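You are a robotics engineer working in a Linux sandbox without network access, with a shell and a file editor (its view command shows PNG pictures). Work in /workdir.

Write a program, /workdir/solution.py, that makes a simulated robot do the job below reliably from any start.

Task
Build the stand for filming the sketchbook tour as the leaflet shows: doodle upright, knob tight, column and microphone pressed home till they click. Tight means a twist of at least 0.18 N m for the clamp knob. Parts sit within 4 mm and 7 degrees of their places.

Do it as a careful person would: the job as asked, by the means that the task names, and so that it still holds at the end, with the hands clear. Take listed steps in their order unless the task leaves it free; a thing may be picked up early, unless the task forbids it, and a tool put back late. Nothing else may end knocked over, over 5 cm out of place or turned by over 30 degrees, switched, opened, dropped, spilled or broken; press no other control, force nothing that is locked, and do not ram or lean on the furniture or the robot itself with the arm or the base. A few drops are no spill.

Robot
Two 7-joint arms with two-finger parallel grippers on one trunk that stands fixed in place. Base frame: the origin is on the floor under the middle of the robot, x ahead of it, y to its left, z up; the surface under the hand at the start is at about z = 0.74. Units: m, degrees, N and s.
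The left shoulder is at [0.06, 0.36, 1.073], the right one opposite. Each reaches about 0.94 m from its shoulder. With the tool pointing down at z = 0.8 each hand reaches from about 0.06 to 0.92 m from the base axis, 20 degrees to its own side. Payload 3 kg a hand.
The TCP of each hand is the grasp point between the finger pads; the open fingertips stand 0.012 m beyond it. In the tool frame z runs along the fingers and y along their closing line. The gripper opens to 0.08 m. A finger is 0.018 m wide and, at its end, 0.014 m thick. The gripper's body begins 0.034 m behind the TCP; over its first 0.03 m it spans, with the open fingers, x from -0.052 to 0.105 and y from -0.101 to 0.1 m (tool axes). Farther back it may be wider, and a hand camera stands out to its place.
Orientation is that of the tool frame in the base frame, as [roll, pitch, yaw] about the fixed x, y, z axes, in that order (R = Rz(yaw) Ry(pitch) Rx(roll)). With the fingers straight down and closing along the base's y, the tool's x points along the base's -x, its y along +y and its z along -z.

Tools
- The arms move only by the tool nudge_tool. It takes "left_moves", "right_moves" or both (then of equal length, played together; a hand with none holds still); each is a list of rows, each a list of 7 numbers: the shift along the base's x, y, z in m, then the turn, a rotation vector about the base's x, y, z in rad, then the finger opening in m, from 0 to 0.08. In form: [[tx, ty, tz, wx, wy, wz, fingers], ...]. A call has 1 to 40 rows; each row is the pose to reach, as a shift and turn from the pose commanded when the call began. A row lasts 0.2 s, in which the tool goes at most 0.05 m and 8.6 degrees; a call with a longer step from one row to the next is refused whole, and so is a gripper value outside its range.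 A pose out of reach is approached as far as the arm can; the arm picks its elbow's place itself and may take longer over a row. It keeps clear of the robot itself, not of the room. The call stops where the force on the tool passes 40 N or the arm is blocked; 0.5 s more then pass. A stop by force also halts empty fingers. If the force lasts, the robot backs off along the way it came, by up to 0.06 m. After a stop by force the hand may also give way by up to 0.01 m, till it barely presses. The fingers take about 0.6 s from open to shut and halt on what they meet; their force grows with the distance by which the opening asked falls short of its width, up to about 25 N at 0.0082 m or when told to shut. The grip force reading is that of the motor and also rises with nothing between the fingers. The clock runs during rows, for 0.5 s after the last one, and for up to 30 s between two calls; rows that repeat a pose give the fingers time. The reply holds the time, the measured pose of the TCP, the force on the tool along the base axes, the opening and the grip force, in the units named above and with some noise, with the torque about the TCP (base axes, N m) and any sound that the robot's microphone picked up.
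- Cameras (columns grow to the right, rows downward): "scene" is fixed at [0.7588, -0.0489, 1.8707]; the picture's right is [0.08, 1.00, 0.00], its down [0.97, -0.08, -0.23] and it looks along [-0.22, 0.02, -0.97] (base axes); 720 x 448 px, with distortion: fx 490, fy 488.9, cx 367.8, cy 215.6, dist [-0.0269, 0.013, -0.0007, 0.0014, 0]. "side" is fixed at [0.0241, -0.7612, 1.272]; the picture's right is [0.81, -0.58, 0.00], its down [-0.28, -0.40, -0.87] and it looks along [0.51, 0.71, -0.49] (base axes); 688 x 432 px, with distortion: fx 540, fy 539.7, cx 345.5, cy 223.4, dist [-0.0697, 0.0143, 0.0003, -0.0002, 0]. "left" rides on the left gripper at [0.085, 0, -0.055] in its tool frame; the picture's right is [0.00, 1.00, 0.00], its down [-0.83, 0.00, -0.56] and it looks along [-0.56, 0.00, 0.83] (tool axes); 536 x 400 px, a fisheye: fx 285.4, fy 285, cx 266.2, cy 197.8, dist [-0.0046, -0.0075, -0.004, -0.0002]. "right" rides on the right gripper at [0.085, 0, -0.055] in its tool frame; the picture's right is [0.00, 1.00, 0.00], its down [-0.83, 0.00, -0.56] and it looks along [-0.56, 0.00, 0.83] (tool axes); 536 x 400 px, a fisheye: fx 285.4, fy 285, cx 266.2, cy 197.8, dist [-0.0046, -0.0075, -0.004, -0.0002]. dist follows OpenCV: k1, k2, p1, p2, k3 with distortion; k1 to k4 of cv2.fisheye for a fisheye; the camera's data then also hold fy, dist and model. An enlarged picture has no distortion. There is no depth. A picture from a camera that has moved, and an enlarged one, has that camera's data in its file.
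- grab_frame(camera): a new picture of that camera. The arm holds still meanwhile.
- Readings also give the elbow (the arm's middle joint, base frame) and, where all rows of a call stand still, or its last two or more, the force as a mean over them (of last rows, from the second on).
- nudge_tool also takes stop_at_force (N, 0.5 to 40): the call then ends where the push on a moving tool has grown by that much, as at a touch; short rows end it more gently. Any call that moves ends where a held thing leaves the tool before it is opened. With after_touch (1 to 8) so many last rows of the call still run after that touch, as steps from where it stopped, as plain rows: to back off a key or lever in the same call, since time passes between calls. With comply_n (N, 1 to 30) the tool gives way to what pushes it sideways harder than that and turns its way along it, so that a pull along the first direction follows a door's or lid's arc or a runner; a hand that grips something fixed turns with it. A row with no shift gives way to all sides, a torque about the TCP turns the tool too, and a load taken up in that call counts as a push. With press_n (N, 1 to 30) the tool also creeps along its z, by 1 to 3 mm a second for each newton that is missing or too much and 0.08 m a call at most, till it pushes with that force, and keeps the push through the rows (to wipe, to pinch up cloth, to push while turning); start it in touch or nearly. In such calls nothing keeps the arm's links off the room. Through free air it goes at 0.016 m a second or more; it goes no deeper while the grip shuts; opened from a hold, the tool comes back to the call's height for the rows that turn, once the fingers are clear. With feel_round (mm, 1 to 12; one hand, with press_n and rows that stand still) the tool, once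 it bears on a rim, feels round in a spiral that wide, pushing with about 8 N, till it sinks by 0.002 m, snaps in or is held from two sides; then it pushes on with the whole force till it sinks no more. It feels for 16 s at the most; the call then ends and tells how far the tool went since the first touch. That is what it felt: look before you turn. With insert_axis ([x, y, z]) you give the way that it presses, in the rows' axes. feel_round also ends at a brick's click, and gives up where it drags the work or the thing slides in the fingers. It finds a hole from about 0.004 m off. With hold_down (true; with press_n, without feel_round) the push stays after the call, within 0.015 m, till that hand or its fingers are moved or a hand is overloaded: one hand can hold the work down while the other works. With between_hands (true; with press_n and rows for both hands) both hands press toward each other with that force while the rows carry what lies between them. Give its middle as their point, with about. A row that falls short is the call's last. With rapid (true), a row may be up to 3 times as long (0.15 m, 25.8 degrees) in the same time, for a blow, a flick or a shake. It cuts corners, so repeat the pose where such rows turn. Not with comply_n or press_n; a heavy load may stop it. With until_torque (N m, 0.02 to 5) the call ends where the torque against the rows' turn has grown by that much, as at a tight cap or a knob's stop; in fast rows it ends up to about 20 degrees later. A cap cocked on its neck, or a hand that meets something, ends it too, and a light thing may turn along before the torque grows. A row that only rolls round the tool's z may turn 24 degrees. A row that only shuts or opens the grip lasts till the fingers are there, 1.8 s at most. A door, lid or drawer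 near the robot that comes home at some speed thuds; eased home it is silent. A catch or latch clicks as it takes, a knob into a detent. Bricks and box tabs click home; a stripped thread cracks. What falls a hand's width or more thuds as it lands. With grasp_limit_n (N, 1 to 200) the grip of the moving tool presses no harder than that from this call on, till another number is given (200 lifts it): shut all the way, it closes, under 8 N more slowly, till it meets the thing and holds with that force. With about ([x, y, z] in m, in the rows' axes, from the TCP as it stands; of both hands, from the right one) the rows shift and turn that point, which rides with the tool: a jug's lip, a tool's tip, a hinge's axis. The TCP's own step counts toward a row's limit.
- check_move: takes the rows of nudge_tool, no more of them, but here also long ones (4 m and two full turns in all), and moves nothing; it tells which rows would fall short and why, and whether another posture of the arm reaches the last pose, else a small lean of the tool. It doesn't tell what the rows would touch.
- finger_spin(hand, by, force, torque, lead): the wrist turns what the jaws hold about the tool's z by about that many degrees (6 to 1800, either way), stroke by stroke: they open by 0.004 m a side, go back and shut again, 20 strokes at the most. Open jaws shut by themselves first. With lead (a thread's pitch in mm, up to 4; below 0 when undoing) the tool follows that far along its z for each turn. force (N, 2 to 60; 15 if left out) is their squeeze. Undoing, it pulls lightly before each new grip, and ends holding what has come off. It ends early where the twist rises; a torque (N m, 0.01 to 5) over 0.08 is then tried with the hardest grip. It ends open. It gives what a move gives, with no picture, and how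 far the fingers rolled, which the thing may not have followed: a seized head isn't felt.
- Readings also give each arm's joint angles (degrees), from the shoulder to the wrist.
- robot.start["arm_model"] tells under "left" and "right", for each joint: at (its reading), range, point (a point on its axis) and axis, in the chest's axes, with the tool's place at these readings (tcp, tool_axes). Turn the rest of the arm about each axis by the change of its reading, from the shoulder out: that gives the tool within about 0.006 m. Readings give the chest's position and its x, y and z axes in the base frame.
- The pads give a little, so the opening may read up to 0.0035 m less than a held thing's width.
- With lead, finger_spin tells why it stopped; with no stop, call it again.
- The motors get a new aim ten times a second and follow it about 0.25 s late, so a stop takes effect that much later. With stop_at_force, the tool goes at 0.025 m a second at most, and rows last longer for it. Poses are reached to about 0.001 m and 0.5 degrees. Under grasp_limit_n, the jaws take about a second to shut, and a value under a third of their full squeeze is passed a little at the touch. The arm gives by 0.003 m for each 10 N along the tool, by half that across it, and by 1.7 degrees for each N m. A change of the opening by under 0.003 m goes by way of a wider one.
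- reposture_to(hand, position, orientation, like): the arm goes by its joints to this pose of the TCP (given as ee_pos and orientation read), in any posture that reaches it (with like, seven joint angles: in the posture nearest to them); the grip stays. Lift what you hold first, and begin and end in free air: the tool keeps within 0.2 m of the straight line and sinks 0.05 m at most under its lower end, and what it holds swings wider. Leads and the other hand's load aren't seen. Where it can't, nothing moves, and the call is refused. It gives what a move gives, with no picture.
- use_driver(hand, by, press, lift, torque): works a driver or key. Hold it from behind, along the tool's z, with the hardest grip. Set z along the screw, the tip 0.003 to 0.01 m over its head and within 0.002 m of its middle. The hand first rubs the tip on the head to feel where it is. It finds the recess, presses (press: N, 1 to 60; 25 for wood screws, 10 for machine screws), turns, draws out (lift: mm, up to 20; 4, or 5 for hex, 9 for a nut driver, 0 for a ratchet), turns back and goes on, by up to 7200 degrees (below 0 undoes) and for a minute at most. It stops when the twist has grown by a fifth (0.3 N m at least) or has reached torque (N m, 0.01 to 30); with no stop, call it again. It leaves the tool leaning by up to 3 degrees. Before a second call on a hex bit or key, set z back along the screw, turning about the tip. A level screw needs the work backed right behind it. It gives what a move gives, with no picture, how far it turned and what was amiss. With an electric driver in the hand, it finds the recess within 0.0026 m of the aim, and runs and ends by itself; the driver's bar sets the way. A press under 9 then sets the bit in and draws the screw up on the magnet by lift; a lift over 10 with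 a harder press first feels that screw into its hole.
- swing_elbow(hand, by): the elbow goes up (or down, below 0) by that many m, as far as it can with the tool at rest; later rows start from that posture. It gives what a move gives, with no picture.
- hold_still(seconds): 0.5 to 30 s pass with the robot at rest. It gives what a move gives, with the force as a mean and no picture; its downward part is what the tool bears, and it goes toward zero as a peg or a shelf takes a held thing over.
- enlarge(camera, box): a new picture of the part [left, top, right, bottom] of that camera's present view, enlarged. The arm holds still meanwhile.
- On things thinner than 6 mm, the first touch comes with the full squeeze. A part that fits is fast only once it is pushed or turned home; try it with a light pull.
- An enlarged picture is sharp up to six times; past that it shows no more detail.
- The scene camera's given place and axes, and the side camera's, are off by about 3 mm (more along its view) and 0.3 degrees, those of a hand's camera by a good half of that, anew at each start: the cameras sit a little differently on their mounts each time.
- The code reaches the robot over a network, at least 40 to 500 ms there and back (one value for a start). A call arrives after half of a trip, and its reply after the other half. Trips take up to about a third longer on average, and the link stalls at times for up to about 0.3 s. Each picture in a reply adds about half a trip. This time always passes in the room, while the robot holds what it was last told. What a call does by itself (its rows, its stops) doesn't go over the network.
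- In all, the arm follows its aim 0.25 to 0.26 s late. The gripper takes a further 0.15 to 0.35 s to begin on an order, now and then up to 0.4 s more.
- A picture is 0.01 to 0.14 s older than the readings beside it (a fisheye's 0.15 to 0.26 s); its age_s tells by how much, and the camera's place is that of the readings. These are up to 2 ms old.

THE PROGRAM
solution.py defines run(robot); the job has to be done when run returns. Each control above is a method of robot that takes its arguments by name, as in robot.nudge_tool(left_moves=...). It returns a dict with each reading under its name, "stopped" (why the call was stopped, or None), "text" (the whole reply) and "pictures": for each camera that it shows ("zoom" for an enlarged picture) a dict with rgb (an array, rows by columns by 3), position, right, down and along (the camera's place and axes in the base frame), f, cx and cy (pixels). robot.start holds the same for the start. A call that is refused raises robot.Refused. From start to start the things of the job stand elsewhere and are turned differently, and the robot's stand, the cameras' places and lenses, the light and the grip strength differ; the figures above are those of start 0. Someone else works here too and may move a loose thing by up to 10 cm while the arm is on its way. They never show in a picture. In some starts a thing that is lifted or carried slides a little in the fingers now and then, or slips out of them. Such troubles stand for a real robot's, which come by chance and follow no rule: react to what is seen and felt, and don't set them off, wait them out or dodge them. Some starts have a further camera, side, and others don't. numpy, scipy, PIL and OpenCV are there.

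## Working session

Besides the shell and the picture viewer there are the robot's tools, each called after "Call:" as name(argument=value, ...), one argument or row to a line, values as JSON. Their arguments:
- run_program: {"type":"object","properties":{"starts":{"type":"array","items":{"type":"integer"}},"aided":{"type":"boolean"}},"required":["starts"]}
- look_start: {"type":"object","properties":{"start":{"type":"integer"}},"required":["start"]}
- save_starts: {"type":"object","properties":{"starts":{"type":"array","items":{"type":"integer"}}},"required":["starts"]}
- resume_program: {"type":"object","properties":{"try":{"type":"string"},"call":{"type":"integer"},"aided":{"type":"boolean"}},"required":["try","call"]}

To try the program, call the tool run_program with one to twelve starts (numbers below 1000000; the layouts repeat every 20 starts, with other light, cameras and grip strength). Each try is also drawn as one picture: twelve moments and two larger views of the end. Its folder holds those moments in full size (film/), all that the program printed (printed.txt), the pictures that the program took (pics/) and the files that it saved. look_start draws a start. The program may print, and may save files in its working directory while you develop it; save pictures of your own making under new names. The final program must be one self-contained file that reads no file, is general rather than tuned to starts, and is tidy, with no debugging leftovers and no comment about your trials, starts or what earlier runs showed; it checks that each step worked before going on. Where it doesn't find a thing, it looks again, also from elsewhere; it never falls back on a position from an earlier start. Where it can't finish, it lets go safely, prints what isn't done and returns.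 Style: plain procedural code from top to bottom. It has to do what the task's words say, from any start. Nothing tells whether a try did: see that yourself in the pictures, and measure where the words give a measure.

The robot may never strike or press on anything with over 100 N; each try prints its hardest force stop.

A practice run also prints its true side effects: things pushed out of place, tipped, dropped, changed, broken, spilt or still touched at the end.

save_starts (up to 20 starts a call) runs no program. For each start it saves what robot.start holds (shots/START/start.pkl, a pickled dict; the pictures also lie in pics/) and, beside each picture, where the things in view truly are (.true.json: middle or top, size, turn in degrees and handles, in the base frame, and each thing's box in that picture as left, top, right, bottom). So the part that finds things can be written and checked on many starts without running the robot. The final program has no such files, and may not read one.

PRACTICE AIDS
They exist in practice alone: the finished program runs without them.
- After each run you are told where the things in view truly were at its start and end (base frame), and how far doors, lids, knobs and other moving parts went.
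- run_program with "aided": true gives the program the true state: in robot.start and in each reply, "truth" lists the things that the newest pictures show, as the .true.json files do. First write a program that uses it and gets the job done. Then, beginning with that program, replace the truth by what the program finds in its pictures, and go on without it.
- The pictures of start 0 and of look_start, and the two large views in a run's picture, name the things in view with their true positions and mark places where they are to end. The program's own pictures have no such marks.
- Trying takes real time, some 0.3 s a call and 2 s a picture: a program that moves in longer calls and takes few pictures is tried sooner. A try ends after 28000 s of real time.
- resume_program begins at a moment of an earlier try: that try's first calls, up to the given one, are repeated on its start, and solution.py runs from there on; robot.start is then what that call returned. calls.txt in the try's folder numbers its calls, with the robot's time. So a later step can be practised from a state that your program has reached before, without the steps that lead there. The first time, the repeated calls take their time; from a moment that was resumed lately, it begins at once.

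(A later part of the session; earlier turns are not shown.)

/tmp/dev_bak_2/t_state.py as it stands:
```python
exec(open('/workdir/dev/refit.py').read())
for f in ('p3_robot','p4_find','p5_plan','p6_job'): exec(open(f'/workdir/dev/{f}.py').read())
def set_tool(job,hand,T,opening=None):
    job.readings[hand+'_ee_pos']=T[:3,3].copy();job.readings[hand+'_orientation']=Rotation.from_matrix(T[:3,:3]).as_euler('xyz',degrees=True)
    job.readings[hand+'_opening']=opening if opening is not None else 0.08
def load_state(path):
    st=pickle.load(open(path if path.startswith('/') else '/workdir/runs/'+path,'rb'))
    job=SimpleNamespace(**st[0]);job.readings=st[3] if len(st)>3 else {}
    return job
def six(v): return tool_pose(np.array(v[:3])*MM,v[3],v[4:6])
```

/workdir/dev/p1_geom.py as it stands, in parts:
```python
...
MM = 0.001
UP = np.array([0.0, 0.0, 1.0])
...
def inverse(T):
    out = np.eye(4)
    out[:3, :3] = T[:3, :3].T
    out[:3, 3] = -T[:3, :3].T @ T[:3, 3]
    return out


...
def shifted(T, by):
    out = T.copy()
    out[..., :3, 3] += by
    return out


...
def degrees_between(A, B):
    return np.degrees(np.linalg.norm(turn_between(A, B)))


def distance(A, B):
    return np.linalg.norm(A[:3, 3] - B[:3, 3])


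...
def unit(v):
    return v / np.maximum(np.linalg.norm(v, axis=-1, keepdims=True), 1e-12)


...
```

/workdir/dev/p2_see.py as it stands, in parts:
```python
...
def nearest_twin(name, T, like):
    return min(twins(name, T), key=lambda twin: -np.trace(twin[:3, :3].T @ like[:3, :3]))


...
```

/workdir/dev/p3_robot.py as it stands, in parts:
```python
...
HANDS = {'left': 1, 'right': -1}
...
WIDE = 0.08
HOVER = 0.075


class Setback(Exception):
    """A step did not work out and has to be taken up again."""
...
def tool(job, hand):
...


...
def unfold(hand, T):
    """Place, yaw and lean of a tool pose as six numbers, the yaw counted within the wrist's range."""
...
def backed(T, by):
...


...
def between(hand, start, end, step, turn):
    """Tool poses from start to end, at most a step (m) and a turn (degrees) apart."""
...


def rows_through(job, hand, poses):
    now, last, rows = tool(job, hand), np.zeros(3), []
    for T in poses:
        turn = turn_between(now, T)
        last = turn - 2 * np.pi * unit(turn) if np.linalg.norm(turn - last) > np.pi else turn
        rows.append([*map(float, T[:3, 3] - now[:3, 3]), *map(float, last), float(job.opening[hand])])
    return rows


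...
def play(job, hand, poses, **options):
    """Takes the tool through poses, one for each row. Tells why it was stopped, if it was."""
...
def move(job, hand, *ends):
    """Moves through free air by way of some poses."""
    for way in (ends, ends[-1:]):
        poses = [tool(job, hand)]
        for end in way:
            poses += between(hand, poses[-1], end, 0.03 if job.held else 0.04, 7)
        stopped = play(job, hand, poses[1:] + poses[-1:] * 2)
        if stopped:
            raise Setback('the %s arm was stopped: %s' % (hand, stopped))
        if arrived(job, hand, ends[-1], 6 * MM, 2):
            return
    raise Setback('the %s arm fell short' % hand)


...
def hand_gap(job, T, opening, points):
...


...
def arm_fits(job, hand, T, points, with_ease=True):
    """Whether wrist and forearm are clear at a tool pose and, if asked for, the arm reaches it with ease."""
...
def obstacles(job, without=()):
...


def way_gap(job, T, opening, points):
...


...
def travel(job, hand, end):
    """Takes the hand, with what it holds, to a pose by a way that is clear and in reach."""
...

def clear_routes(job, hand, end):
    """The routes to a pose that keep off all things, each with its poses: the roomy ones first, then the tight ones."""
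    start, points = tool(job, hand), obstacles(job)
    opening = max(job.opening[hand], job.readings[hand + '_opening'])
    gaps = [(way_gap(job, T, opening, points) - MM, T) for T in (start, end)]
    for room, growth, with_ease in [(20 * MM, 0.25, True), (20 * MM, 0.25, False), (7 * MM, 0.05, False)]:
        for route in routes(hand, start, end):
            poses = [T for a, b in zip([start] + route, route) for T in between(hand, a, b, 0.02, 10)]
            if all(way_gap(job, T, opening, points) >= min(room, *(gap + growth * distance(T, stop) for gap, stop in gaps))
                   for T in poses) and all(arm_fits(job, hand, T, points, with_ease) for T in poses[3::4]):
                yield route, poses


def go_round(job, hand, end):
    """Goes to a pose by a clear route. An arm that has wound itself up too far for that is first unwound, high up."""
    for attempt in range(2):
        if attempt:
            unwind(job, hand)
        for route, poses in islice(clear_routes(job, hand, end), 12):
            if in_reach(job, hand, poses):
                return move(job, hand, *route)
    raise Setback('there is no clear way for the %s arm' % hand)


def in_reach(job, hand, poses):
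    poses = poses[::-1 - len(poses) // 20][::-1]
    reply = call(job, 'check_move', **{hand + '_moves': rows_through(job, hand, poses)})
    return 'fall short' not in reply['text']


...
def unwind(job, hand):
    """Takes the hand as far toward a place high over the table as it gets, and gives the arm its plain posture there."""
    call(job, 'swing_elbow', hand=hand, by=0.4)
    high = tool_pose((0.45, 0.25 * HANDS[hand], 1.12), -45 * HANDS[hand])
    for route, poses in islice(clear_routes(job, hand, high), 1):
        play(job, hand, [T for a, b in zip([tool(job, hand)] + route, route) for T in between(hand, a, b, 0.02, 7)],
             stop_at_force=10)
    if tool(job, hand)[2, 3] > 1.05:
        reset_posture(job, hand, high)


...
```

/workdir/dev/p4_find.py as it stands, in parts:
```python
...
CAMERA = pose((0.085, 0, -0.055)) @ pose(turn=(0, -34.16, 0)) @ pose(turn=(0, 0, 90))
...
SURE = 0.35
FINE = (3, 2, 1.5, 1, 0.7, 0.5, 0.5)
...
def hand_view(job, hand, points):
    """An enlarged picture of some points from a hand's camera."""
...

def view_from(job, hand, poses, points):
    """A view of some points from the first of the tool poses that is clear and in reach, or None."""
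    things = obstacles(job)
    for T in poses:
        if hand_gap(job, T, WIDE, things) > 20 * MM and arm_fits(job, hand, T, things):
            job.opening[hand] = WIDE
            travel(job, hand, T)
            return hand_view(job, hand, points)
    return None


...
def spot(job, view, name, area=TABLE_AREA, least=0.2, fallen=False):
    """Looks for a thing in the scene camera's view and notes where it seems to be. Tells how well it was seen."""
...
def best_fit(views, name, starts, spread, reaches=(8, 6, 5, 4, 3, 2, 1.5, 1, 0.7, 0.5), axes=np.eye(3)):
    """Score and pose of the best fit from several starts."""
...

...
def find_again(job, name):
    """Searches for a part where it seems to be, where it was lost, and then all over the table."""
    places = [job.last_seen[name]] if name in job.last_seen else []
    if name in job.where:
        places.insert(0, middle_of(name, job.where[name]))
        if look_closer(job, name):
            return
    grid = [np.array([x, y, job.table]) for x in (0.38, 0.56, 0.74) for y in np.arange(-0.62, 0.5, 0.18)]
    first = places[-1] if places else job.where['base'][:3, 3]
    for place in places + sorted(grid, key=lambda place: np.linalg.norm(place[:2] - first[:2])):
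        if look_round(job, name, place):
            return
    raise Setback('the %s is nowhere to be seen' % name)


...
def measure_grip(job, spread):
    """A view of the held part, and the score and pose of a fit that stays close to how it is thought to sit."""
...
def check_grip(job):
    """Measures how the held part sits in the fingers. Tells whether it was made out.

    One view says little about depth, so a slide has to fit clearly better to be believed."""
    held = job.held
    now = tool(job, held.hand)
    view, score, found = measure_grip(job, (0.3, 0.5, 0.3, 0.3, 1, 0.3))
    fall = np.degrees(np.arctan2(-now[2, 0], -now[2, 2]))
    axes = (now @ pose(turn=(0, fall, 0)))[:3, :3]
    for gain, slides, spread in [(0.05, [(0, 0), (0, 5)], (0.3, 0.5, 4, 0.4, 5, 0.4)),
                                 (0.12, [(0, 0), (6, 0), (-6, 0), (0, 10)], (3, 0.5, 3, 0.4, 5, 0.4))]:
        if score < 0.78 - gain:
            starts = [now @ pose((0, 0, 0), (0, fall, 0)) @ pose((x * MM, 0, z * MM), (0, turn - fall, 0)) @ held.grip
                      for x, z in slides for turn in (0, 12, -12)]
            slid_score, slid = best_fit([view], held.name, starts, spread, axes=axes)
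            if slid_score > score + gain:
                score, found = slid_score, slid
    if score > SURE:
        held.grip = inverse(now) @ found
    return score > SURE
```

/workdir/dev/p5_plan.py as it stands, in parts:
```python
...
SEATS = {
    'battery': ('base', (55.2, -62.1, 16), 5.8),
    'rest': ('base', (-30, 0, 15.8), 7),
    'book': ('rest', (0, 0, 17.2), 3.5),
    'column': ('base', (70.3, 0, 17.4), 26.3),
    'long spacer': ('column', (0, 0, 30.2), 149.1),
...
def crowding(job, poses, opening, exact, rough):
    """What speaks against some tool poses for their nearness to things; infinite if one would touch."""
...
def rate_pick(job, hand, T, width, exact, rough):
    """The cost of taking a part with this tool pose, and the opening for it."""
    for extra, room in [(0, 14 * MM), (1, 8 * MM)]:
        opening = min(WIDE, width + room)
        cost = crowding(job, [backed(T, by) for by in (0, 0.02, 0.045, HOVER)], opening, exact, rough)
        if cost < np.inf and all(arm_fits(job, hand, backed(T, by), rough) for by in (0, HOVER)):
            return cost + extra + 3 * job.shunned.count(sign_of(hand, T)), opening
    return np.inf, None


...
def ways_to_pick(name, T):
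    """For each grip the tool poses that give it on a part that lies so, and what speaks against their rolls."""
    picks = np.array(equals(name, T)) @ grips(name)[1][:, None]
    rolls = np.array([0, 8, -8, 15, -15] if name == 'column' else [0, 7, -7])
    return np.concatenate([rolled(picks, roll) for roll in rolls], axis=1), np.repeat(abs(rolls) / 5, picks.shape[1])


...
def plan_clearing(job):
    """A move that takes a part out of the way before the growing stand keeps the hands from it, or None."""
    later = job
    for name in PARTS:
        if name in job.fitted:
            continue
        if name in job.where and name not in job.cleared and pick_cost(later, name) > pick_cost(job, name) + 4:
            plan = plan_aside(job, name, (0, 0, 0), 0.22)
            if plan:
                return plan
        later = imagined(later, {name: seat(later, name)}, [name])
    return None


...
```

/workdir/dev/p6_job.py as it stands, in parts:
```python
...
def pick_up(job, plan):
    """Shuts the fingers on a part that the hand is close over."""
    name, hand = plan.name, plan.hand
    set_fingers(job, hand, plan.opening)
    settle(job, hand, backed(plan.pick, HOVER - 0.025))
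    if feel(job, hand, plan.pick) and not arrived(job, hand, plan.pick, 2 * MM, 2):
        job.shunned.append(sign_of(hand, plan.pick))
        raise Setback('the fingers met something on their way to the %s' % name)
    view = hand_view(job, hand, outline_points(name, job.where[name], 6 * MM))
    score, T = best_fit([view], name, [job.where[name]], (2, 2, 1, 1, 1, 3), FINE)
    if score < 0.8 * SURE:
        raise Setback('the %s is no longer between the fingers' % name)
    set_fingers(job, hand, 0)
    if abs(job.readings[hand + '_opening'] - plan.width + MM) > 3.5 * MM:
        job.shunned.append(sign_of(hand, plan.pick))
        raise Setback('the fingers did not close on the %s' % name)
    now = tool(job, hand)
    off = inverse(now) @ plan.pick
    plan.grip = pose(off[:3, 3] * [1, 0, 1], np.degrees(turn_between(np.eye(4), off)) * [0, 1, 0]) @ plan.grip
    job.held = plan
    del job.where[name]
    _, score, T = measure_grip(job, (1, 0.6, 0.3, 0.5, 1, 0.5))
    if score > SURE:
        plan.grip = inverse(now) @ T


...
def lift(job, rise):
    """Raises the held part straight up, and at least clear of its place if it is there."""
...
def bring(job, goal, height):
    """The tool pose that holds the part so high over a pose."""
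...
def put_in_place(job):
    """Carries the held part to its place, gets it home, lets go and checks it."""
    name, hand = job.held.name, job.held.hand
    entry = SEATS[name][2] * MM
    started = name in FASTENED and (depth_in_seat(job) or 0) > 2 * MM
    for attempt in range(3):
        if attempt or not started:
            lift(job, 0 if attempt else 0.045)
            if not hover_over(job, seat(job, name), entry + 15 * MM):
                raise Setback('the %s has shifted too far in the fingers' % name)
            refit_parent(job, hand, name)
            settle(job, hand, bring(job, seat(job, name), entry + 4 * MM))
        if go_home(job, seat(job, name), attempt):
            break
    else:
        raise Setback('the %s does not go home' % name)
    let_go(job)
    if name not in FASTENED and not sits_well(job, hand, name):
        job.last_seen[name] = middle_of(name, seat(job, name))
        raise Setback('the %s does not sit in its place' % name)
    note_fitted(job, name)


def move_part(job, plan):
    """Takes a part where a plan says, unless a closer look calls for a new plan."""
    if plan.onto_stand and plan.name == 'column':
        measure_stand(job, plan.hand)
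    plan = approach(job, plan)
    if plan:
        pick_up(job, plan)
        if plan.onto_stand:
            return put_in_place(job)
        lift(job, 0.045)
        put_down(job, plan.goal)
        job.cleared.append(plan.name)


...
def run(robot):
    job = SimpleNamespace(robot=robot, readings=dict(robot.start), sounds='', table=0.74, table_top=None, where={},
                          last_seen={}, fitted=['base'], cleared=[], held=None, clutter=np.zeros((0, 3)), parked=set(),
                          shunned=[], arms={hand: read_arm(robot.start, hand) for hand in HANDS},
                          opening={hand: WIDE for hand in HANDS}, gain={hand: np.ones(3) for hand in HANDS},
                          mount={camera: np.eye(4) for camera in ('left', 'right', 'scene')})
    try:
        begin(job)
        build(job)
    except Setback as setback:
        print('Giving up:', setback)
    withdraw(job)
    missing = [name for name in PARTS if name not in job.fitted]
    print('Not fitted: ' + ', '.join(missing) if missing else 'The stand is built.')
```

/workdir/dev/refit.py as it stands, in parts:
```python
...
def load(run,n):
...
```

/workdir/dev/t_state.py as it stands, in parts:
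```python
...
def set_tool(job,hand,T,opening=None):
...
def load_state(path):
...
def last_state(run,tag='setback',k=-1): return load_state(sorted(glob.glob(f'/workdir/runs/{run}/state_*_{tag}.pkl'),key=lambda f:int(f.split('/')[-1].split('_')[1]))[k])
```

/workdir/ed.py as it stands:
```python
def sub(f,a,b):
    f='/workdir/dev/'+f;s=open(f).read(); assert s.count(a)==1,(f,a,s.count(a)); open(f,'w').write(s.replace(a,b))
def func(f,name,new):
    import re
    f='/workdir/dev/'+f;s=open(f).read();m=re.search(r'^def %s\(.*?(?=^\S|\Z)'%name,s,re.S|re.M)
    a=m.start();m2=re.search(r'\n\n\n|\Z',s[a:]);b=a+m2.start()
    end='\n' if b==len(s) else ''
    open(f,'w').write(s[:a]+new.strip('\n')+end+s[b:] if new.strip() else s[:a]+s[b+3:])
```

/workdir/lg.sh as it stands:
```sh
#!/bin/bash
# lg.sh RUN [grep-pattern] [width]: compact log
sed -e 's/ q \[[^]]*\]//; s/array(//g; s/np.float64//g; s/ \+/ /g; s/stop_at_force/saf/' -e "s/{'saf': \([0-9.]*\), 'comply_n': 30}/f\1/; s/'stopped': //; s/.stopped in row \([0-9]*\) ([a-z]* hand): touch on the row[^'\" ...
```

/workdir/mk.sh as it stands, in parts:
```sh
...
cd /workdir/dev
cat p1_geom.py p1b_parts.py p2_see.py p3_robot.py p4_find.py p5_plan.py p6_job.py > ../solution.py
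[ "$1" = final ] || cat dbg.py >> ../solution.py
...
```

```bash
cd /workdir; python3 mont.py /tmp/m.png 4 440 runs/017_start37/v/248_measure_grip_arm.jpg runs/017_start37/v/379_measure_grip_camera.jpg runs/017_start37/v/385_measure_grip_camera.jpg $(ls runs/017_start30/v/359_rec*.jpg); ./lg.sh 017_start37 'survey|measure_grip' 150 | cut -c1-200 | awk '{print $3,$4,$8,$9}' | tr '\n' ';'; grep -h 'true\|sight leaflet' runs/017*/log.txt | cut -c1-70 | awk 'NR%2==0'; grep -h survey runs/017_start37/log.txt
```

```text
[0.6, -1.2, -1.5, -1.9],;battery v 0.84 moved;battery v 0.28 moved;rest v 0.64 moved;rest v 0.75 moved;book v 0.57 moved;book v 0.66 moved;column v 0.72 moved;column v 0.76 moved;long spacer score 0.83;long spacer score 0.77;ring light score 0.51;ring light score 0.53;short spacer score 0.66;short spacer score 0.91;arm v 0.35 moved;arm v 0.31 moved;arm v 0.32 moved;arm v 0.31 moved;arm v 0.32 moved;arm v 0.31 moved;arm v 0.31 moved;arm v 0.60 moved;arm v 0.64 moved;knob v 0.63 moved;knob v 0.68 moved;microphone v 0.77 moved;microphone v 0.82 moved;camera v 0.33 moved;camera v 0.31 moved;camera v 0.28 moved;camera v 0.27 moved;camera v 0.28 moved;camera v 0.30 moved;camera v 0.28 moved;camera v 0.83 moved;camera v 0.79 moved;sight leaflet scene [('0.55', [0.816, 0.034, 0.872], 1.0), ('0.33', [0
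sight leaflet scene [('0.56', [0.719, 0.04, 0.873], 1.0), ('0.44', [0.
sight leaflet scene [('0.56', [0.923, 0.019, 0.873], 1.0), ('0.41', [0
sight leaflet scene [('0.42', [0.774, -0.065, 0.873], 1.0), ('0.34', [
sight leaflet scene [('0.52', [0.914, 0.05, 0.873], 1.0), ('0.38', [0.
sight leaflet scene [('0.55', [0.878, 0.101, 0.873], 1.0), ('0.42', [0
sight leaflet scene [('0.66', [0.823, 0.051, 0.873], 1.0), ('0.66', [0
sight leaflet scene [('0.40', [0.837, 0.206, 0.873], 1.0), ('0.29', [0
sight leaflet scene [('0.51', [0.915, 0.024, 0.873], 1.0), ('0.37', [0
sight leaflet scene [('0.49', [0.814, 0.019, 0.872], 1.0), ('0.34', [0
sight leaflet scene [('0.57', [0.741, -0.109, 0.873], 1.0), ('0.45', [
survey {'left': [0.6, -1.2, 0.7], 'right': [1.4, -1.5, -1.9], 'scene': [1.9, 0.1, -7.6]} {'left': array([1.29, 1.24, 1.19]), 'right': array([1.37, 1.34, 1.29])} cpu 59
```

View /tmp/m.png

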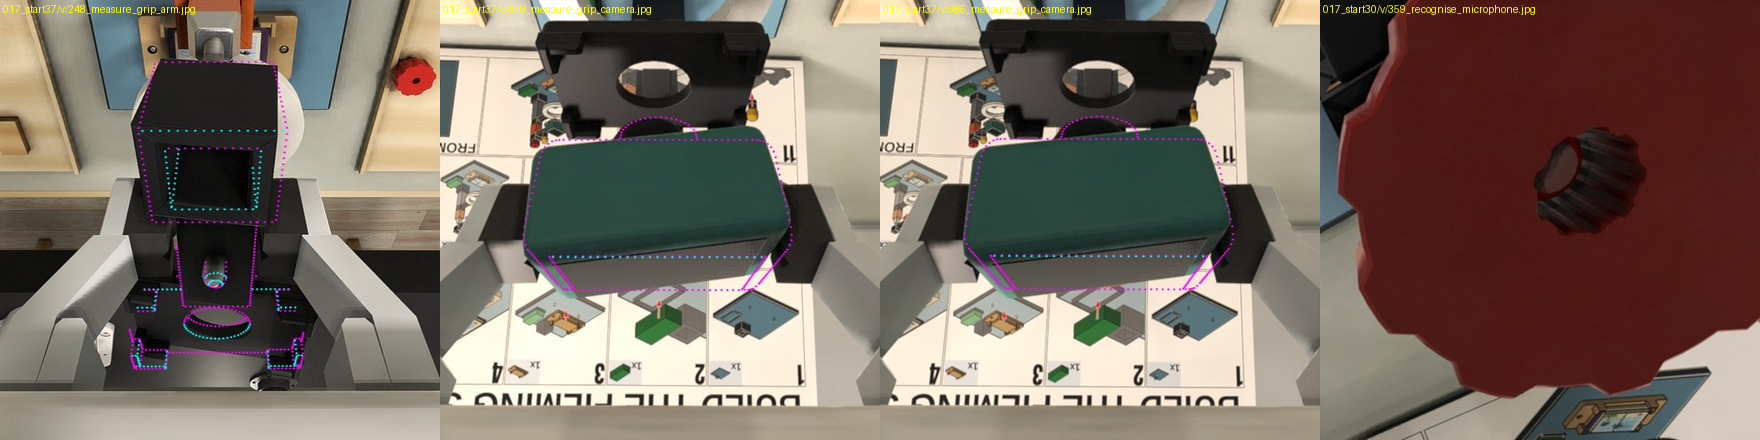

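```bash
cd /workdir; ./lg.sh 017_start37 '' 180 | grep -A19 '===== camera'; ./lg.sh 017_start37 '' 180 | grep -A19 '===== arm' | grep -v '^ #2[23]'; python3 mont.py /tmp/m.png 4 440 $(ls runs/017_start37/v/*_pick_up_arm.jpg | head -1) $(ls runs/017_start37/v/*_measure_grip_arm.jpg | head -1) $(ls runs/017_start37/v/*_pick_up_camera.jpg | head -1) $(ls runs/017_start37/v/*_measure_grip_camera.jpg | head -1)
```

```text
===== camera at call 361 cpu 145
plan camera ('left', 'stand', 'cost 1.8', 'tcp', [-1.6, 0. , 29.8]), 'pick', [-70., -14., -5.]), 'place', [0., 0., -15.]), 'fall', (0.0))
 #363 t877.4 r 23 [269.3 -620. 1098.4 -29.9 0.4 0.] F [0.1, 0.1, 0.1] o 0.0287 
 #365 t883.4 l 24 [346.5 99.6 875.5 -69.5 -14. -5.4] F [0.6, 0.6, 0.7] o 0.0799 
fit recognise camera v [366] x4 score 0.76 moved [1.75 0.03 0.73] [0.24 0.05 -0.11] err [-0.3 0.7 1.]
fit recognise camera v [366] x4 score 0.75 moved [1.81 -0.02 0.69] [0.23 0.12 -0.07] err [-0.3 0.7 1.]
plan camera ('left', 'stand', 'cost 3.2', 'tcp', [-1.6, 0. , 29.8]), 'pick', [-71., -11., -12.]), 'place', [0., 0., -15.]), 'fall', (0.0))
 #368 t887.0 l 5 [419.3 113.6 842.3 -70.5 -11.8 -11.7] F [0.0, -0.1, 0.3] o 0.0698 
fit recognise camera v [366, 369] x4 score 0.79 moved [-0.94 0.37 1.01] [0.1 0.14 -0.1] err [-1.3 1.1 2.]
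plan camera ('left', 'stand', 'cost 3.2', 'tcp', [-1.6, 0. , 29.8]), 'pick', [-71., -12., -11.]), 'place', [0., 0., -15.]), 'fall', (0.0))
 #370 t889.3 l 3 [419.2 113.7 842.3 -70.4 -11.8 -11.8] F [-0.3, -0.9, -0.2] o 0.0698 
 #371 t891.4 l 7 f6 [423.3 109.4 819.6 -70.5 -11.3 -11.5] F [-0.6, 0.2, -0.2] o 0.0698 
 #372 t895.0 l 14 f6 [433.1 99.9 771. -70.5 -11.4 -11.4] F [0.5, -0.6, 0.2] o 0.0698 
fit pick_up camera v [373] x1 score 0.74 moved [-0.11 0.01 -0.43] [-0.33 -0.19 -0.02] err [-1.4 1.1 1.6]
 #374 t897.7 l 3 [432.9 100. 771. -70.9 -11.8 -11.6] F [-0.5, -0.1, 0.4] o 0.0572 
fit measure_grip camera v [375] x1 score 0.33 moved [0.42 -0.42 0.06] [0.07 0.13 -0.08] err [-0.6 0.7 0.9]
 #376 t901.5 l 13 f12 [432.8 99.8 816. -70.9 -11.8 -11.6] F [-0.2, 0.5, -0.4] o 0.0572 
 #378 t908.5 l 28 [576.4 101.7 959.6 -0. -0.2 -15.1] F [0.3, -0.2, -0.6] o 0.0572 
fit measure_grip camera v [379] x1 score 0.31 moved [0.05 -0.58 -0.01] [-0.01 -0.26 -0.01] err [-0.5 0.1 1.6]
fit check_grip camera v [379] x6 score 0.31 moved [-0.02 -0.61 2.3] [-0.01 0.31 -0.05] err [-0.5 0. -0.7]
===== arm at call 231 cpu 88
plan arm ('right', 'stand', 'cost 4.0', 'tcp', [-50. , -0. , 16.3]), 'pick', [90., 0., 0.]), 'place', [180., 0., 0.]), 'fall', (0.0))
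fit recognise arm v [234] x4 score 0.58 moved [-0.24 -0.89 0.21] [0.05 0.09 0.04] err [-0.2 -0.2 0.1]
fit recognise arm v [234] x4 score 0.58 moved [-0.25 -0.92 0.27] [-0.15 0.06 0.03] err [-0.2 -0.2 0.2]
fit refresh_neighbours leaflet v [234] x1 score 0.53 moved [-0.53 2.09 0.] [0. -0. -1.89] err
fit refresh_neighbours right board v [234] x1 score 0.75 moved [0.02 -0.43 -0.16] [-0.04 0.02 0.04] err
fit refresh_neighbours knob v [234] x1 score 0.47 moved [1.07 -0.66 0.7] [-0.71 0.21 -1.79] err [0. -1.4 0.6]
fit refresh_neighbours microphone v [234] x1 score 0.74 moved [0.89 1.55 -0.67] [0.08 -0.11 0.24] err [-0.2 0.3 -0.7]
plan arm ('right', 'stand', 'cost 7.0', 'tcp', [-26. , -0. , 16.3]), 'pick', [90., 0., -7.]), 'place', [180., 0., 0.]), 'fall', (0.0))
fit recognise arm v [234, 237] x4 score 0.60 moved [-0.27 -0.03 0.62] [-0.04 -0. -0.09] err [-0.5 -0.2 0.7]
fit recognise arm v [234, 237] x4 score 0.60 moved [-0.28 -0.05 0.65] [-0.11 -0.13 -0.1] err [-0.5 -0.2 0.8]
plan arm ('right', 'stand', 'cost 6.0', 'tcp', [-26. , -0. , 16.3]), 'pick', [90., -0., -7.]), 'place', [180., 0., 0.]), 'fall', (0.0))
 #240 t468.1 r 2 f6 [648. -179.7 812.8 90.1 0.1 -6.9] F [-0.3, 0.6, -0.3] o 0.0357 
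 #241 t471.6 r 14 f6 [655. -178.8 762.7 90.1 -0.3 -7.2] F [0.3, 0.6, 0.8] o 0.0357 
fit pick_up arm v [242] x1 score 0.70 moved [-0.03 0.22 -0.05] [0.32 -0.1 -0.09] err [-0.5 -0. 0.7]
 #243 t473.9 r 3 [654.9 -178.7 762.7 90.1 -0.3 -7.2] F [-0.7, 0.5, 0.3] o 0.0214 
```

View /tmp/m.png

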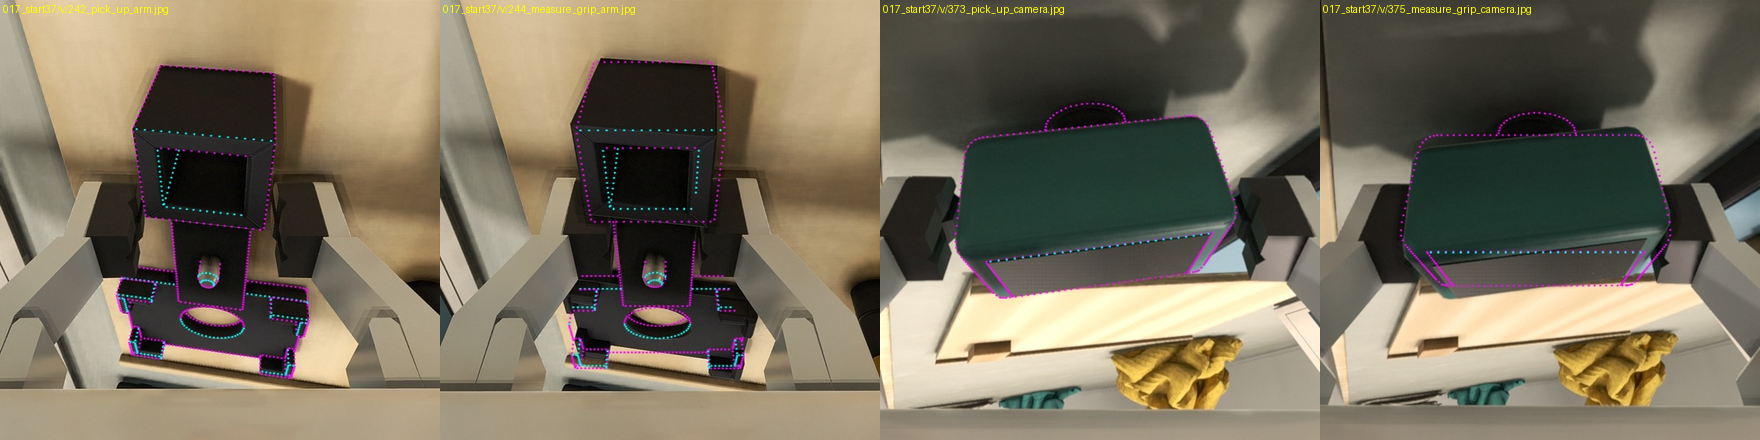

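```bash
cd /workdir; cat > /tmp/e5.py <<'EOF'
from ed import *
func('p3_robot.py','routes','''
def ways_out(T):
    """Poses close by, through which a tool pose can be left or come to."""
    steps = [(far * np.cos(angle), far * np.sin(angle), 0) for far in (0.04, 0.09) for angle in np.radians(range(0, 360, 45))]
    return [T, backed(T, 0.07)] + [shifted(backed(T, by), step) for by in (0, 0.04) for step in steps]


def low_routes(start, end):
    """Ways that stay low for their first part."""
    across = (end - start)[:3, 3] * [1, 1, 0]
    for share, rise in product((0.5, 0.35), (0.015, 0.05, 0.085)):
        low = shifted(start, rise * UP)
        yield [low, shifted(low, share * across), shifted(end, 0.8 * (share - 1) * across), end]


def routes(job, hand, end, clear):
    """Ways to a tool pose, from straight to high and drawn in. A part is not raised high near the table's edge."""
    start = tool(job, hand)
    if job.held and end[2, 3] > start[2, 3] + 0.1 and (job.table_top @ (*start[:2, 3], 1)).max() > -0.13:
        yield from low_routes(start, end)
    yield [end]
    for open_above in (False, True):
        firsts, lasts = ([*islice((T for T in ways_out(stop) if not open_above or clear([stop, T, shifted(T, 0.16 * UP)])), 2)]
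                         for stop in (start, end))
        for last, first in product(lasts, firsts):
            inward = [(0.45, 0.3 * HANDS[hand]) - T[:2, 3] for T in (first, last)]
            for pull, rise in sorted(product((0, 0.07, 0.15, 0.3), (0, 0.04, 0.08, 0.13, 0.2)), key=sum):
                height = max(first[2, 3], last[2, 3]) + rise
                high = [shifted(T, (*unit(way) * min(pull, np.linalg.norm(way)), height - T[2, 3]))
                        for T, way in zip((first, last), inward)]
                stops = [start, first, *high, last, end]
                yield [b for a, b in zip(stops, stops[1:]) if not np.allclose(a, b)]
''')
func('p3_robot.py','clear_routes','''
def clear_routes(job, hand, end):
    """The routes to a pose that keep off all things: the roomy ones first, then the tight ones."""
    start, points = tool(job, hand), obstacles(job)
    opening = max(job.opening[hand], job.readings[hand + '_opening'])
    gaps = [(way_gap(job, T, opening, points) - MM, T) for T in (start, end)]
    for room, growth, with_ease in [(20 * MM, 0.25, True), (20 * MM, 0.25, False), (7 * MM, 0.05, False), (2 * MM, 0, False)]:
        def clear(stops):
            return all(way_gap(job, T, opening, points) >= min(room, *(gap + growth * distance(T, stop) for gap, stop in gaps))
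                       for T in along(hand, stops, 0.015, 8))

        for route in routes(job, hand, end, clear):
            if clear([start] + route) and all(arm_fits(job, hand, T, points, with_ease)
                                              for T in along(hand, [start] + route, 0.08, 40)[:-1]):
                yield route
''')
sub('p3_robot.py','''def rows_through(job, hand, poses):''','''def along(hand, stops, step, turn):
    return [T for a, b in zip(stops, stops[1:]) for T in between(hand, a, b, step, turn)]


def rows_through(job, hand, poses):''')
sub('p3_robot.py','''        poses = [tool(job, hand)]
        for end in way:
            poses += between(hand, poses[-1], end, 0.03 if job.held else 0.04, 7)
        stopped = play(job, hand, poses[1:] + poses[-1:] * 2)
''','''        poses = along(hand, [tool(job, hand), *way], 0.03 if job.held else 0.04, 7)
        stopped = play(job, hand, poses + poses[-1:] * 2)
''')
sub('p3_robot.py','''        for route, poses in islice(clear_routes(job, hand, end), 12):
            if in_reach(job, hand, poses):''','''        for route in islice(clear_routes(job, hand, end), 16):
            if in_reach(job, hand, route):''')
sub('p3_robot.py','''def in_reach(job, hand, poses):
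''','''def in_reach(job, hand, route):
    poses = along(hand, [tool(job, hand)] + route, 0.02, 10)
''')
sub('p3_robot.py','''    for route, poses in islice(clear_routes(job, hand, high), 1):
        play(job, hand, [T for a, b in zip([tool(job, hand)] + route, route) for T in between(hand, a, b, 0.02, 7)],
             stop_at_force=10)
''','''    for route in islice(clear_routes(job, hand, high), 1):
        play(job, hand, along(hand, [tool(job, hand)] + route, 0.02, 7), stop_at_force=10)
''')
# planner: the lift must be clear too; rolled picks are a last resort
sub('p5_plan.py',"cost = crowding(job, [backed(T, by) for by in (0, 0.02, 0.045, HOVER)], opening, exact, rough)","cost = crowding(job, [backed(T, by) for by in (0, 0.02, 0.045, HOVER)] + [shifted(T, LIFT * UP)], opening, exact, rough)")
sub('p3_robot.py',"HOVER = 0.075\n","HOVER = 0.075\nLIFT = 0.03\n")
sub('p6_job.py',"lift(job, 0 if attempt else 0.045)","lift(job, 0 if attempt else LIFT)")
sub('p6_job.py',"        lift(job, 0.045)\n","        lift(job, LIFT)\n")
sub('p5_plan.py',"np.repeat(abs(rolls) / 5, picks.shape[1])","np.repeat(roll_costs, picks.shape[1])")
sub('p5_plan.py',"    rolls = np.array([0, 8, -8, 15, -15] if name == 'column' else [0, 7, -7])\n","    rolls, roll_costs = ([0, 8, -8, 15, -15], [0, 1.6, 1.6, 3, 3]) if name == 'column' else ([0, 7, -7], [0, 3, 3])\n")
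# grip measurement
sub('p6_job.py','''    _, score, T = measure_grip(job, (1, 0.6, 0.3, 0.5, 1, 0.5))
    if score > SURE:
        plan.grip = inverse(now) @ T
''','''    view, score, found = measure_grip(job, (1, 0.6, 0.3, 0.5, 1, 0.5))
    if degrees_between(found, nearest_twin(name, lay, found)) > 2:
        askew_score, askew = best_fit([view], name, [nearest_twin(name, lay, found)], (1, 2, 0.5, 3, 1, 3), FINE, now[:3, :3])
        if askew_score > score + 0.08:
            score, found = askew_score, askew
    if score > SURE:
        plan.grip = inverse(now) @ found
''')
sub('p6_job.py',"score, T = best_fit([view], name, [job.where[name]], (2, 2, 1, 1, 1, 3), FINE)","score, lay = best_fit([view], name, [job.where[name]], (2, 2, 1, 1, 1, 3), FINE)")
sub('p6_job.py','''    """Shuts the fingers on a part that the hand is close over."""''','''    """Shuts the fingers on a part that the hand is close over, and sees whether it lines up with them or stays as it lay."""''')
sub('p4_find.py',"(3, 0.5, 3, 0.4, 5, 0.4))]:","(3, 0.5, 3, 3, 5, 3))]:")
# sight line
func('p4_find.py','view_from','''
def in_sight_of(T, points, things):
    """Whether nothing stands between the camera at a tool pose and some points."""
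    middle = points.mean(0)
    way = (T @ CAMERA)[:3, 3] - middle
    out = (things - middle) @ unit(way)
    near = things[(out > np.linalg.norm(points - middle, axis=1).max()) & (out < np.linalg.norm(way))] - middle
    return np.linalg.norm(np.cross(near, unit(way)), axis=1).min(initial=1) > 10 * MM


def view_from(job, hand, poses, points):
    """A view of some points from the first of the tool poses that is clear and in reach, or None."""
    things = obstacles(job)
    for T in poses:
        if hand_gap(job, T, WIDE, things) > 20 * MM and in_sight_of(T, points, things) and arm_fits(job, hand, T, things):
            job.opening[hand] = WIDE
            travel(job, hand, T)
            return hand_view(job, hand, points)
    return None
''')
sub('p4_find.py',"""    raise Setback('the %s is nowhere to be seen' % name)""","""    job.lost.append(name)
    raise Setback('the %s is nowhere to be seen' % name)""")
sub('p6_job.py',"""        if name in job.fitted:
            return
    raise Setback('the %s could not be fitted' % name)""","""        if name in job.fitted:
            return
        if job.lost.count(doubtful) > 1:
            break
    raise Setback('the %s could not be fitted' % name)""")
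sub('p6_job.py',"shunned=[], arms","shunned=[], lost=[], arms")
EOF
PYTHONPATH=. python3 /tmp/e5.py; cat > /tmp/d2.py <<'EOF'
exec(open('/workdir/dev/t_state.py').read())
for run in ('017_start28','017_start30','017_start34'):
    job=last_state(run,k=-1) if run!='017_start34' else last_state(run,'heldlongspacer'); h=job.held; T=tool(job,h.hand)
    if run=='017_start34': set_tool(job,h.hand,shifted(T,LIFT*UP),0.026)
    end=bring(job,h.goal,0.05+(SEATS[h.name][2]*MM-0.035 if h.onto_stand else 0)); t=time.time()
    for r in islice(clear_routes(job,h.hand,end),2): print(run,[(unfold(h.hand,S)*[1e3,1e3,1e3,1,1,1]).round().astype(int).tolist() for S in r],'%.1fs'%(time.time()-t))
import resource
rss=lambda: resource.getrusage(resource.RUSAGE_SELF).ru_maxrss//1024
print('rss',rss())
run='/workdir/runs/017_start37'; f=sorted(glob.glob(run+'/v/*_scene.pkl'))[0]; job=load_state(sorted(glob.glob(run+'/state_*_battery.pkl'))[0])
v=pickle.load(open(f,'rb')); v['rgb']=cv2.imread(f[:-3]+'jpg')[...,::-1].astype(np.float32); print(v['rgb'].shape,rss())
for n in ('base','leaflet','battery','arm','column'):
    t=time.time();spot(job,v,n); print(n,rss(),'%.1f'%(time.time()-t))
EOF
OMP_NUM_THREADS=1 python3 /tmp/d2.py 2>&1 | cut -c1-300; grep -A12 '"filming stand leaflet"' shots/0/pics/000_side.true.json | tr -d ' \n' | cut -c1-300; ls shots/*/pics/*side.png | wc -l
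```

```text
017_start28 [[806, -284, 806, -18, 12, 12], [806, -284, 1017, -18, 12, 12], [480, -198, 1017, 93, -15, -1], [480, -198, 817, 93, -15, -1]] 3.4s
017_start28 [[815, -292, 844, -18, 12, 12], [815, -292, 1044, -18, 12, 12], [480, -198, 1044, 93, -15, -1], [480, -198, 817, 93, -15, -1]] 4.0s
017_start30 [[676, -122, 857, 33, 2, 10], [676, -122, 1010, 33, 2, 10], [532, -100, 1010, 90, -7, 0], [532, -100, 970, 90, -7, 0]] 2.3s
017_start30 [[676, -122, 857, 33, 2, 10], [676, -122, 1050, 33, 2, 10], [532, -100, 1050, 90, -7, 0], [532, -100, 970, 90, -7, 0]] 2.3s
017_start34 [[344, -351, 1053, 25, -19, 41], [625, -50, 1053, 180, 0, -45], [625, -50, 1013, 180, 0, -45]] 0.3s
017_start34 [[344, -351, 1093, 25, -19, 41], [625, -50, 1093, 180, 0, -45], [625, -50, 1013, 180, 0, -45]] 0.4s
rss 101
(1293, 2072, 3) 134
base 314 2.7
leaflet 315 7.5
battery 354 1.6
arm 398 12.1
column 398 8.9
{"time_s":0.0,"things":[{"name":"longspacer","centre":[0.561,-0.319,0.776],"size":[0.026,0.026,0.06],"yaw":-41.0,"tilt":0,"foot_top_z":[0.746,0.806],"box":[454,268,477,311]},{"name":"ringlight","centre":[0.566,0.39,0.757],"size":[0.1,0.163,0.022],"yaw":-102.0,"tilt":0,"foot_top_z":[0.746,0.768],"box
20
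```

```bash
cd /workdir; python3 - <<'EOF'
import json,glob
for f in sorted(glob.glob('shots/*/pics/*.true.json'))[:200]:
    for t in json.load(open(f))['things']:
        if 'leaflet' in t['name'] and 'side' in f: print(f,t['centre'],t['size'],t['yaw'],t['box']); break
EOF
cat > /tmp/d3.py <<'EOF'
exec(open('/workdir/dev/t_state.py').read())
job=last_state('017_start34','heldlongspacer'); h=job.held; T=tool(job,h.hand); set_tool(job,h.hand,shifted(T,LIFT*UP),0.026)
end=bring(job,h.goal,0.015+SEATS[h.name][2]*MM); P=obstacles(job); start=tool(job,h.hand)
print((job.table_top @ (*start[:2, 3], 1)).max())
for r in low_routes(start,end):
    S=along(h.hand,[start]+r,0.03,12); print([int(way_gap(job,T,0.026,P)/MM) for T in S],[int(arm_fits(job,h.hand,T,P)) for T in S])
EOF
OMP_NUM_THREADS=1 python3 /tmp/d3.py
```

```text
shots/0/pics/000_side.true.json [0.842, 0.136, 0.873] [0.42, 0.193, 0.265] -85.0 [322, 44, 502, 214]
shots/1/pics/000_side.true.json [0.843, -0.074, 0.873] [0.42, 0.193, 0.265] -89.0 [119, 51, 314, 257]
shots/15/pics/000_side.true.json [0.857, 0.206, 0.873] [0.42, 0.193, 0.265] -93.0 [31, 77, 265, 319]
shots/16/pics/000_side.true.json [0.933, 0.028, 0.873] [0.42, 0.193, 0.265] -80.0 [96, 118, 287, 280]
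shots/17/pics/000_side.true.json [0.833, 0.021, 0.873] [0.42, 0.193, 0.265] -93.0 [180, 86, 338, 230]
shots/18/pics/000_side.true.json [0.897, 0.096, 0.873] [0.42, 0.193, 0.265] -89.0 [123, 124, 299, 263]
shots/19/pics/000_side.true.json [0.755, -0.112, 0.873] [0.42, 0.193, 0.265] -86.0 [328, 75, 457, 217]
shots/4/pics/000_side.true.json [0.824, -0.05, 0.873] [0.42, 0.193, 0.265] -88.0 [109, 87, 301, 268]
shots/5/pics/000_side.true.json [0.881, 0.041, 0.873] [0.42, 0.193, 0.265] -93.0 [62, 92, 271, 298]
shots/6/pics/000_side.true.json [0.829, 0.032, 0.873] [0.42, 0.193, 0.265] -90.0 [117, 123, 287, 300]
shots/8/pics/000_side.true.json [0.732, 0.04, 0.873] [0.42, 0.193, 0.265] -89.0 [326, 79, 508, 262]
shots/9/pics/000_side.true.json [0.944, 0.022, 0.873] [0.42, 0.193, 0.265] -82.0 [86, 280, 362, 456]
-0.009499999999999842
[25, 25, 25, 25, 25, 25, 25, 25, 16, 25, 25, 25, 25, 25, 25, 25, 25, 25, 25, 25, 25, 25, 25, 25, 25, 25, 25, 25, 25, 25, 24, 15, 14] [1, 1, 1, 1, 1, 1, 1, 1, 1, 1, 1, 1, 1, 1, 1, 1, 1, 1, 1, 1, 1, 1, 1, 1, 1, 1, 1, 1, 1, 1, 1, 1, 1]
[25, 25, 25, 25, 25, 25, 25, 25, 25, 25, 25, 25, 25, 25, 25, 25, 25, 25, 25, 25, 25, 25, 25, 25, 25, 25, 25, 25, 25, 25, 25, 24, 15, 14] [1, 1, 1, 1, 1, 1, 1, 1, 1, 1, 1, 1, 1, 1, 1, 1, 1, 1, 1, 1, 1, 1, 1, 1, 1, 1, 1, 1, 1, 1, 1, 1, 1, 1]
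[25, 25, 25, 25, 25, 25, 25, 25, 25, 25, 25, 25, 25, 25, 25, 25, 25, 25, 25, 25, 25, 25, 25, 25, 25, 25, 25, 25, 25, 25, 25, 25, 24, 15, 14] [1, 1, 1, 1, 1, 1, 1, 1, 1, 1, 1, 1, 1, 1, 1, 1, 1, 1, 1, 1, 1, 1, 1, 1, 1, 1, 1, 1, 1, 1, 1, 1, 1, 1, 1]
[25, 25, 25, 25, 25, 25, 25, 25, 25, 25, 25, 25, 25, 25, 25, 25, 25, 25, 25, 25, 25, 25, 25, 25, 25, 25, 25, 25, 25, 25, 23, 15, 14] [1, 1, 1, 1, 1, 1, 1, 1, 1, 1, 1, 1, 1, 1, 1, 1, 1, 1, 1, 1, 1, 1, 1, 1, 1, 1, 1, 1, 1, 1, 1, 1, 1]
[25, 25, 25, 25, 25, 25, 25, 25, 25, 25, 25, 25, 25, 25, 25, 25, 25, 25, 25, 25, 25, 25, 25, 25, 25, 25, 25, 25, 25, 25, 25, 23, 15, 14] [1, 1, 1, 1, 1, 1, 1, 1, 1, 1, 1, 1, 1, 1, 1, 1, 1, 1, 1, 1, 1, 1, 1, 1, 1, 1, 1, 1, 1, 1, 1, 1, 1, 1]
[25, 25, 25, 25, 25, 25, 25, 25, 25, 25, 25, 25, 25, 25, 25, 25, 25, 25, 25, 25, 25, 25, 25, 25, 25, 25, 25, 25, 25, 25, 25, 25, 23, 15, 14] [1, 1, 1, 1, 1, 1, 1, 1, 1, 1, 1, 1, 1, 1, 1, 1, 1, 1, 1, 1, 1, 1, 1, 1, 1, 1, 1, 1, 1, 1, 1, 1, 1, 1, 1]
```

```bash
cd /workdir; ls; ls dev; wc -l dev/p*.py dev/dbg.py; cat mk.sh; ls runs | tail -20; df -h /workdir | tail -1; free -m
```

```text
__pycache__
dev
ed.py
lg.sh
mk.sh
mont.py
pics
runs
shots
solution.py
start0
truth.py
col.py
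dbg.py
dims.py
e1.py
e2.py
e3.py
e4.py
e5.py
e6.py
fitbase.py
fitdims.py
lib0.py
o2.py
off.py
ortho.py
p1_geom.py
p1b_parts.py
p2_see.py
p3_robot.py
p4_find.py
p5_plan.py
p6_job.py
refit.py
t_cal.py
t_drop.py
t_plan.py
t_search.py
t_state.py
vw.py
   177 dev/p1_geom.py
   108 dev/p1b_parts.py
   381 dev/p2_see.py
   335 dev/p3_robot.py
   404 dev/p4_find.py
   329 dev/p5_plan.py
   443 dev/p6_job.py
   109 dev/dbg.py
  2286 total
#!/bin/bash
# mk.sh [final]  builds solution.py
cd /workdir/dev
cat p1_geom.py p1b_parts.py p2_see.py p3_robot.py p4_find.py p5_plan.py p6_job.py > ../solution.py
[ "$1" = final ] || cat dbg.py >> ../solution.py
[ -n "$2" ] && echo "RESUME='$2'" >> ../solution.py
python3 -m py_compile ../solution.py && wc -l ../solution.py
016_start23
016_start24
016_start25
016_start26
016_start27
016_start30
016_start31
016_start33
017_start26
017_start28
017_start29
017_start30
017_start32
017_start33
017_start34
017_start35
017_start36
017_start37
017_start38
017_start39
/dev/vda        252G  4.0G   78G   5% /
               total        used        free      shared  buff/cache   available
Mem:            3987         325        3736          13          98        3661
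Swap:              0           0           0
```

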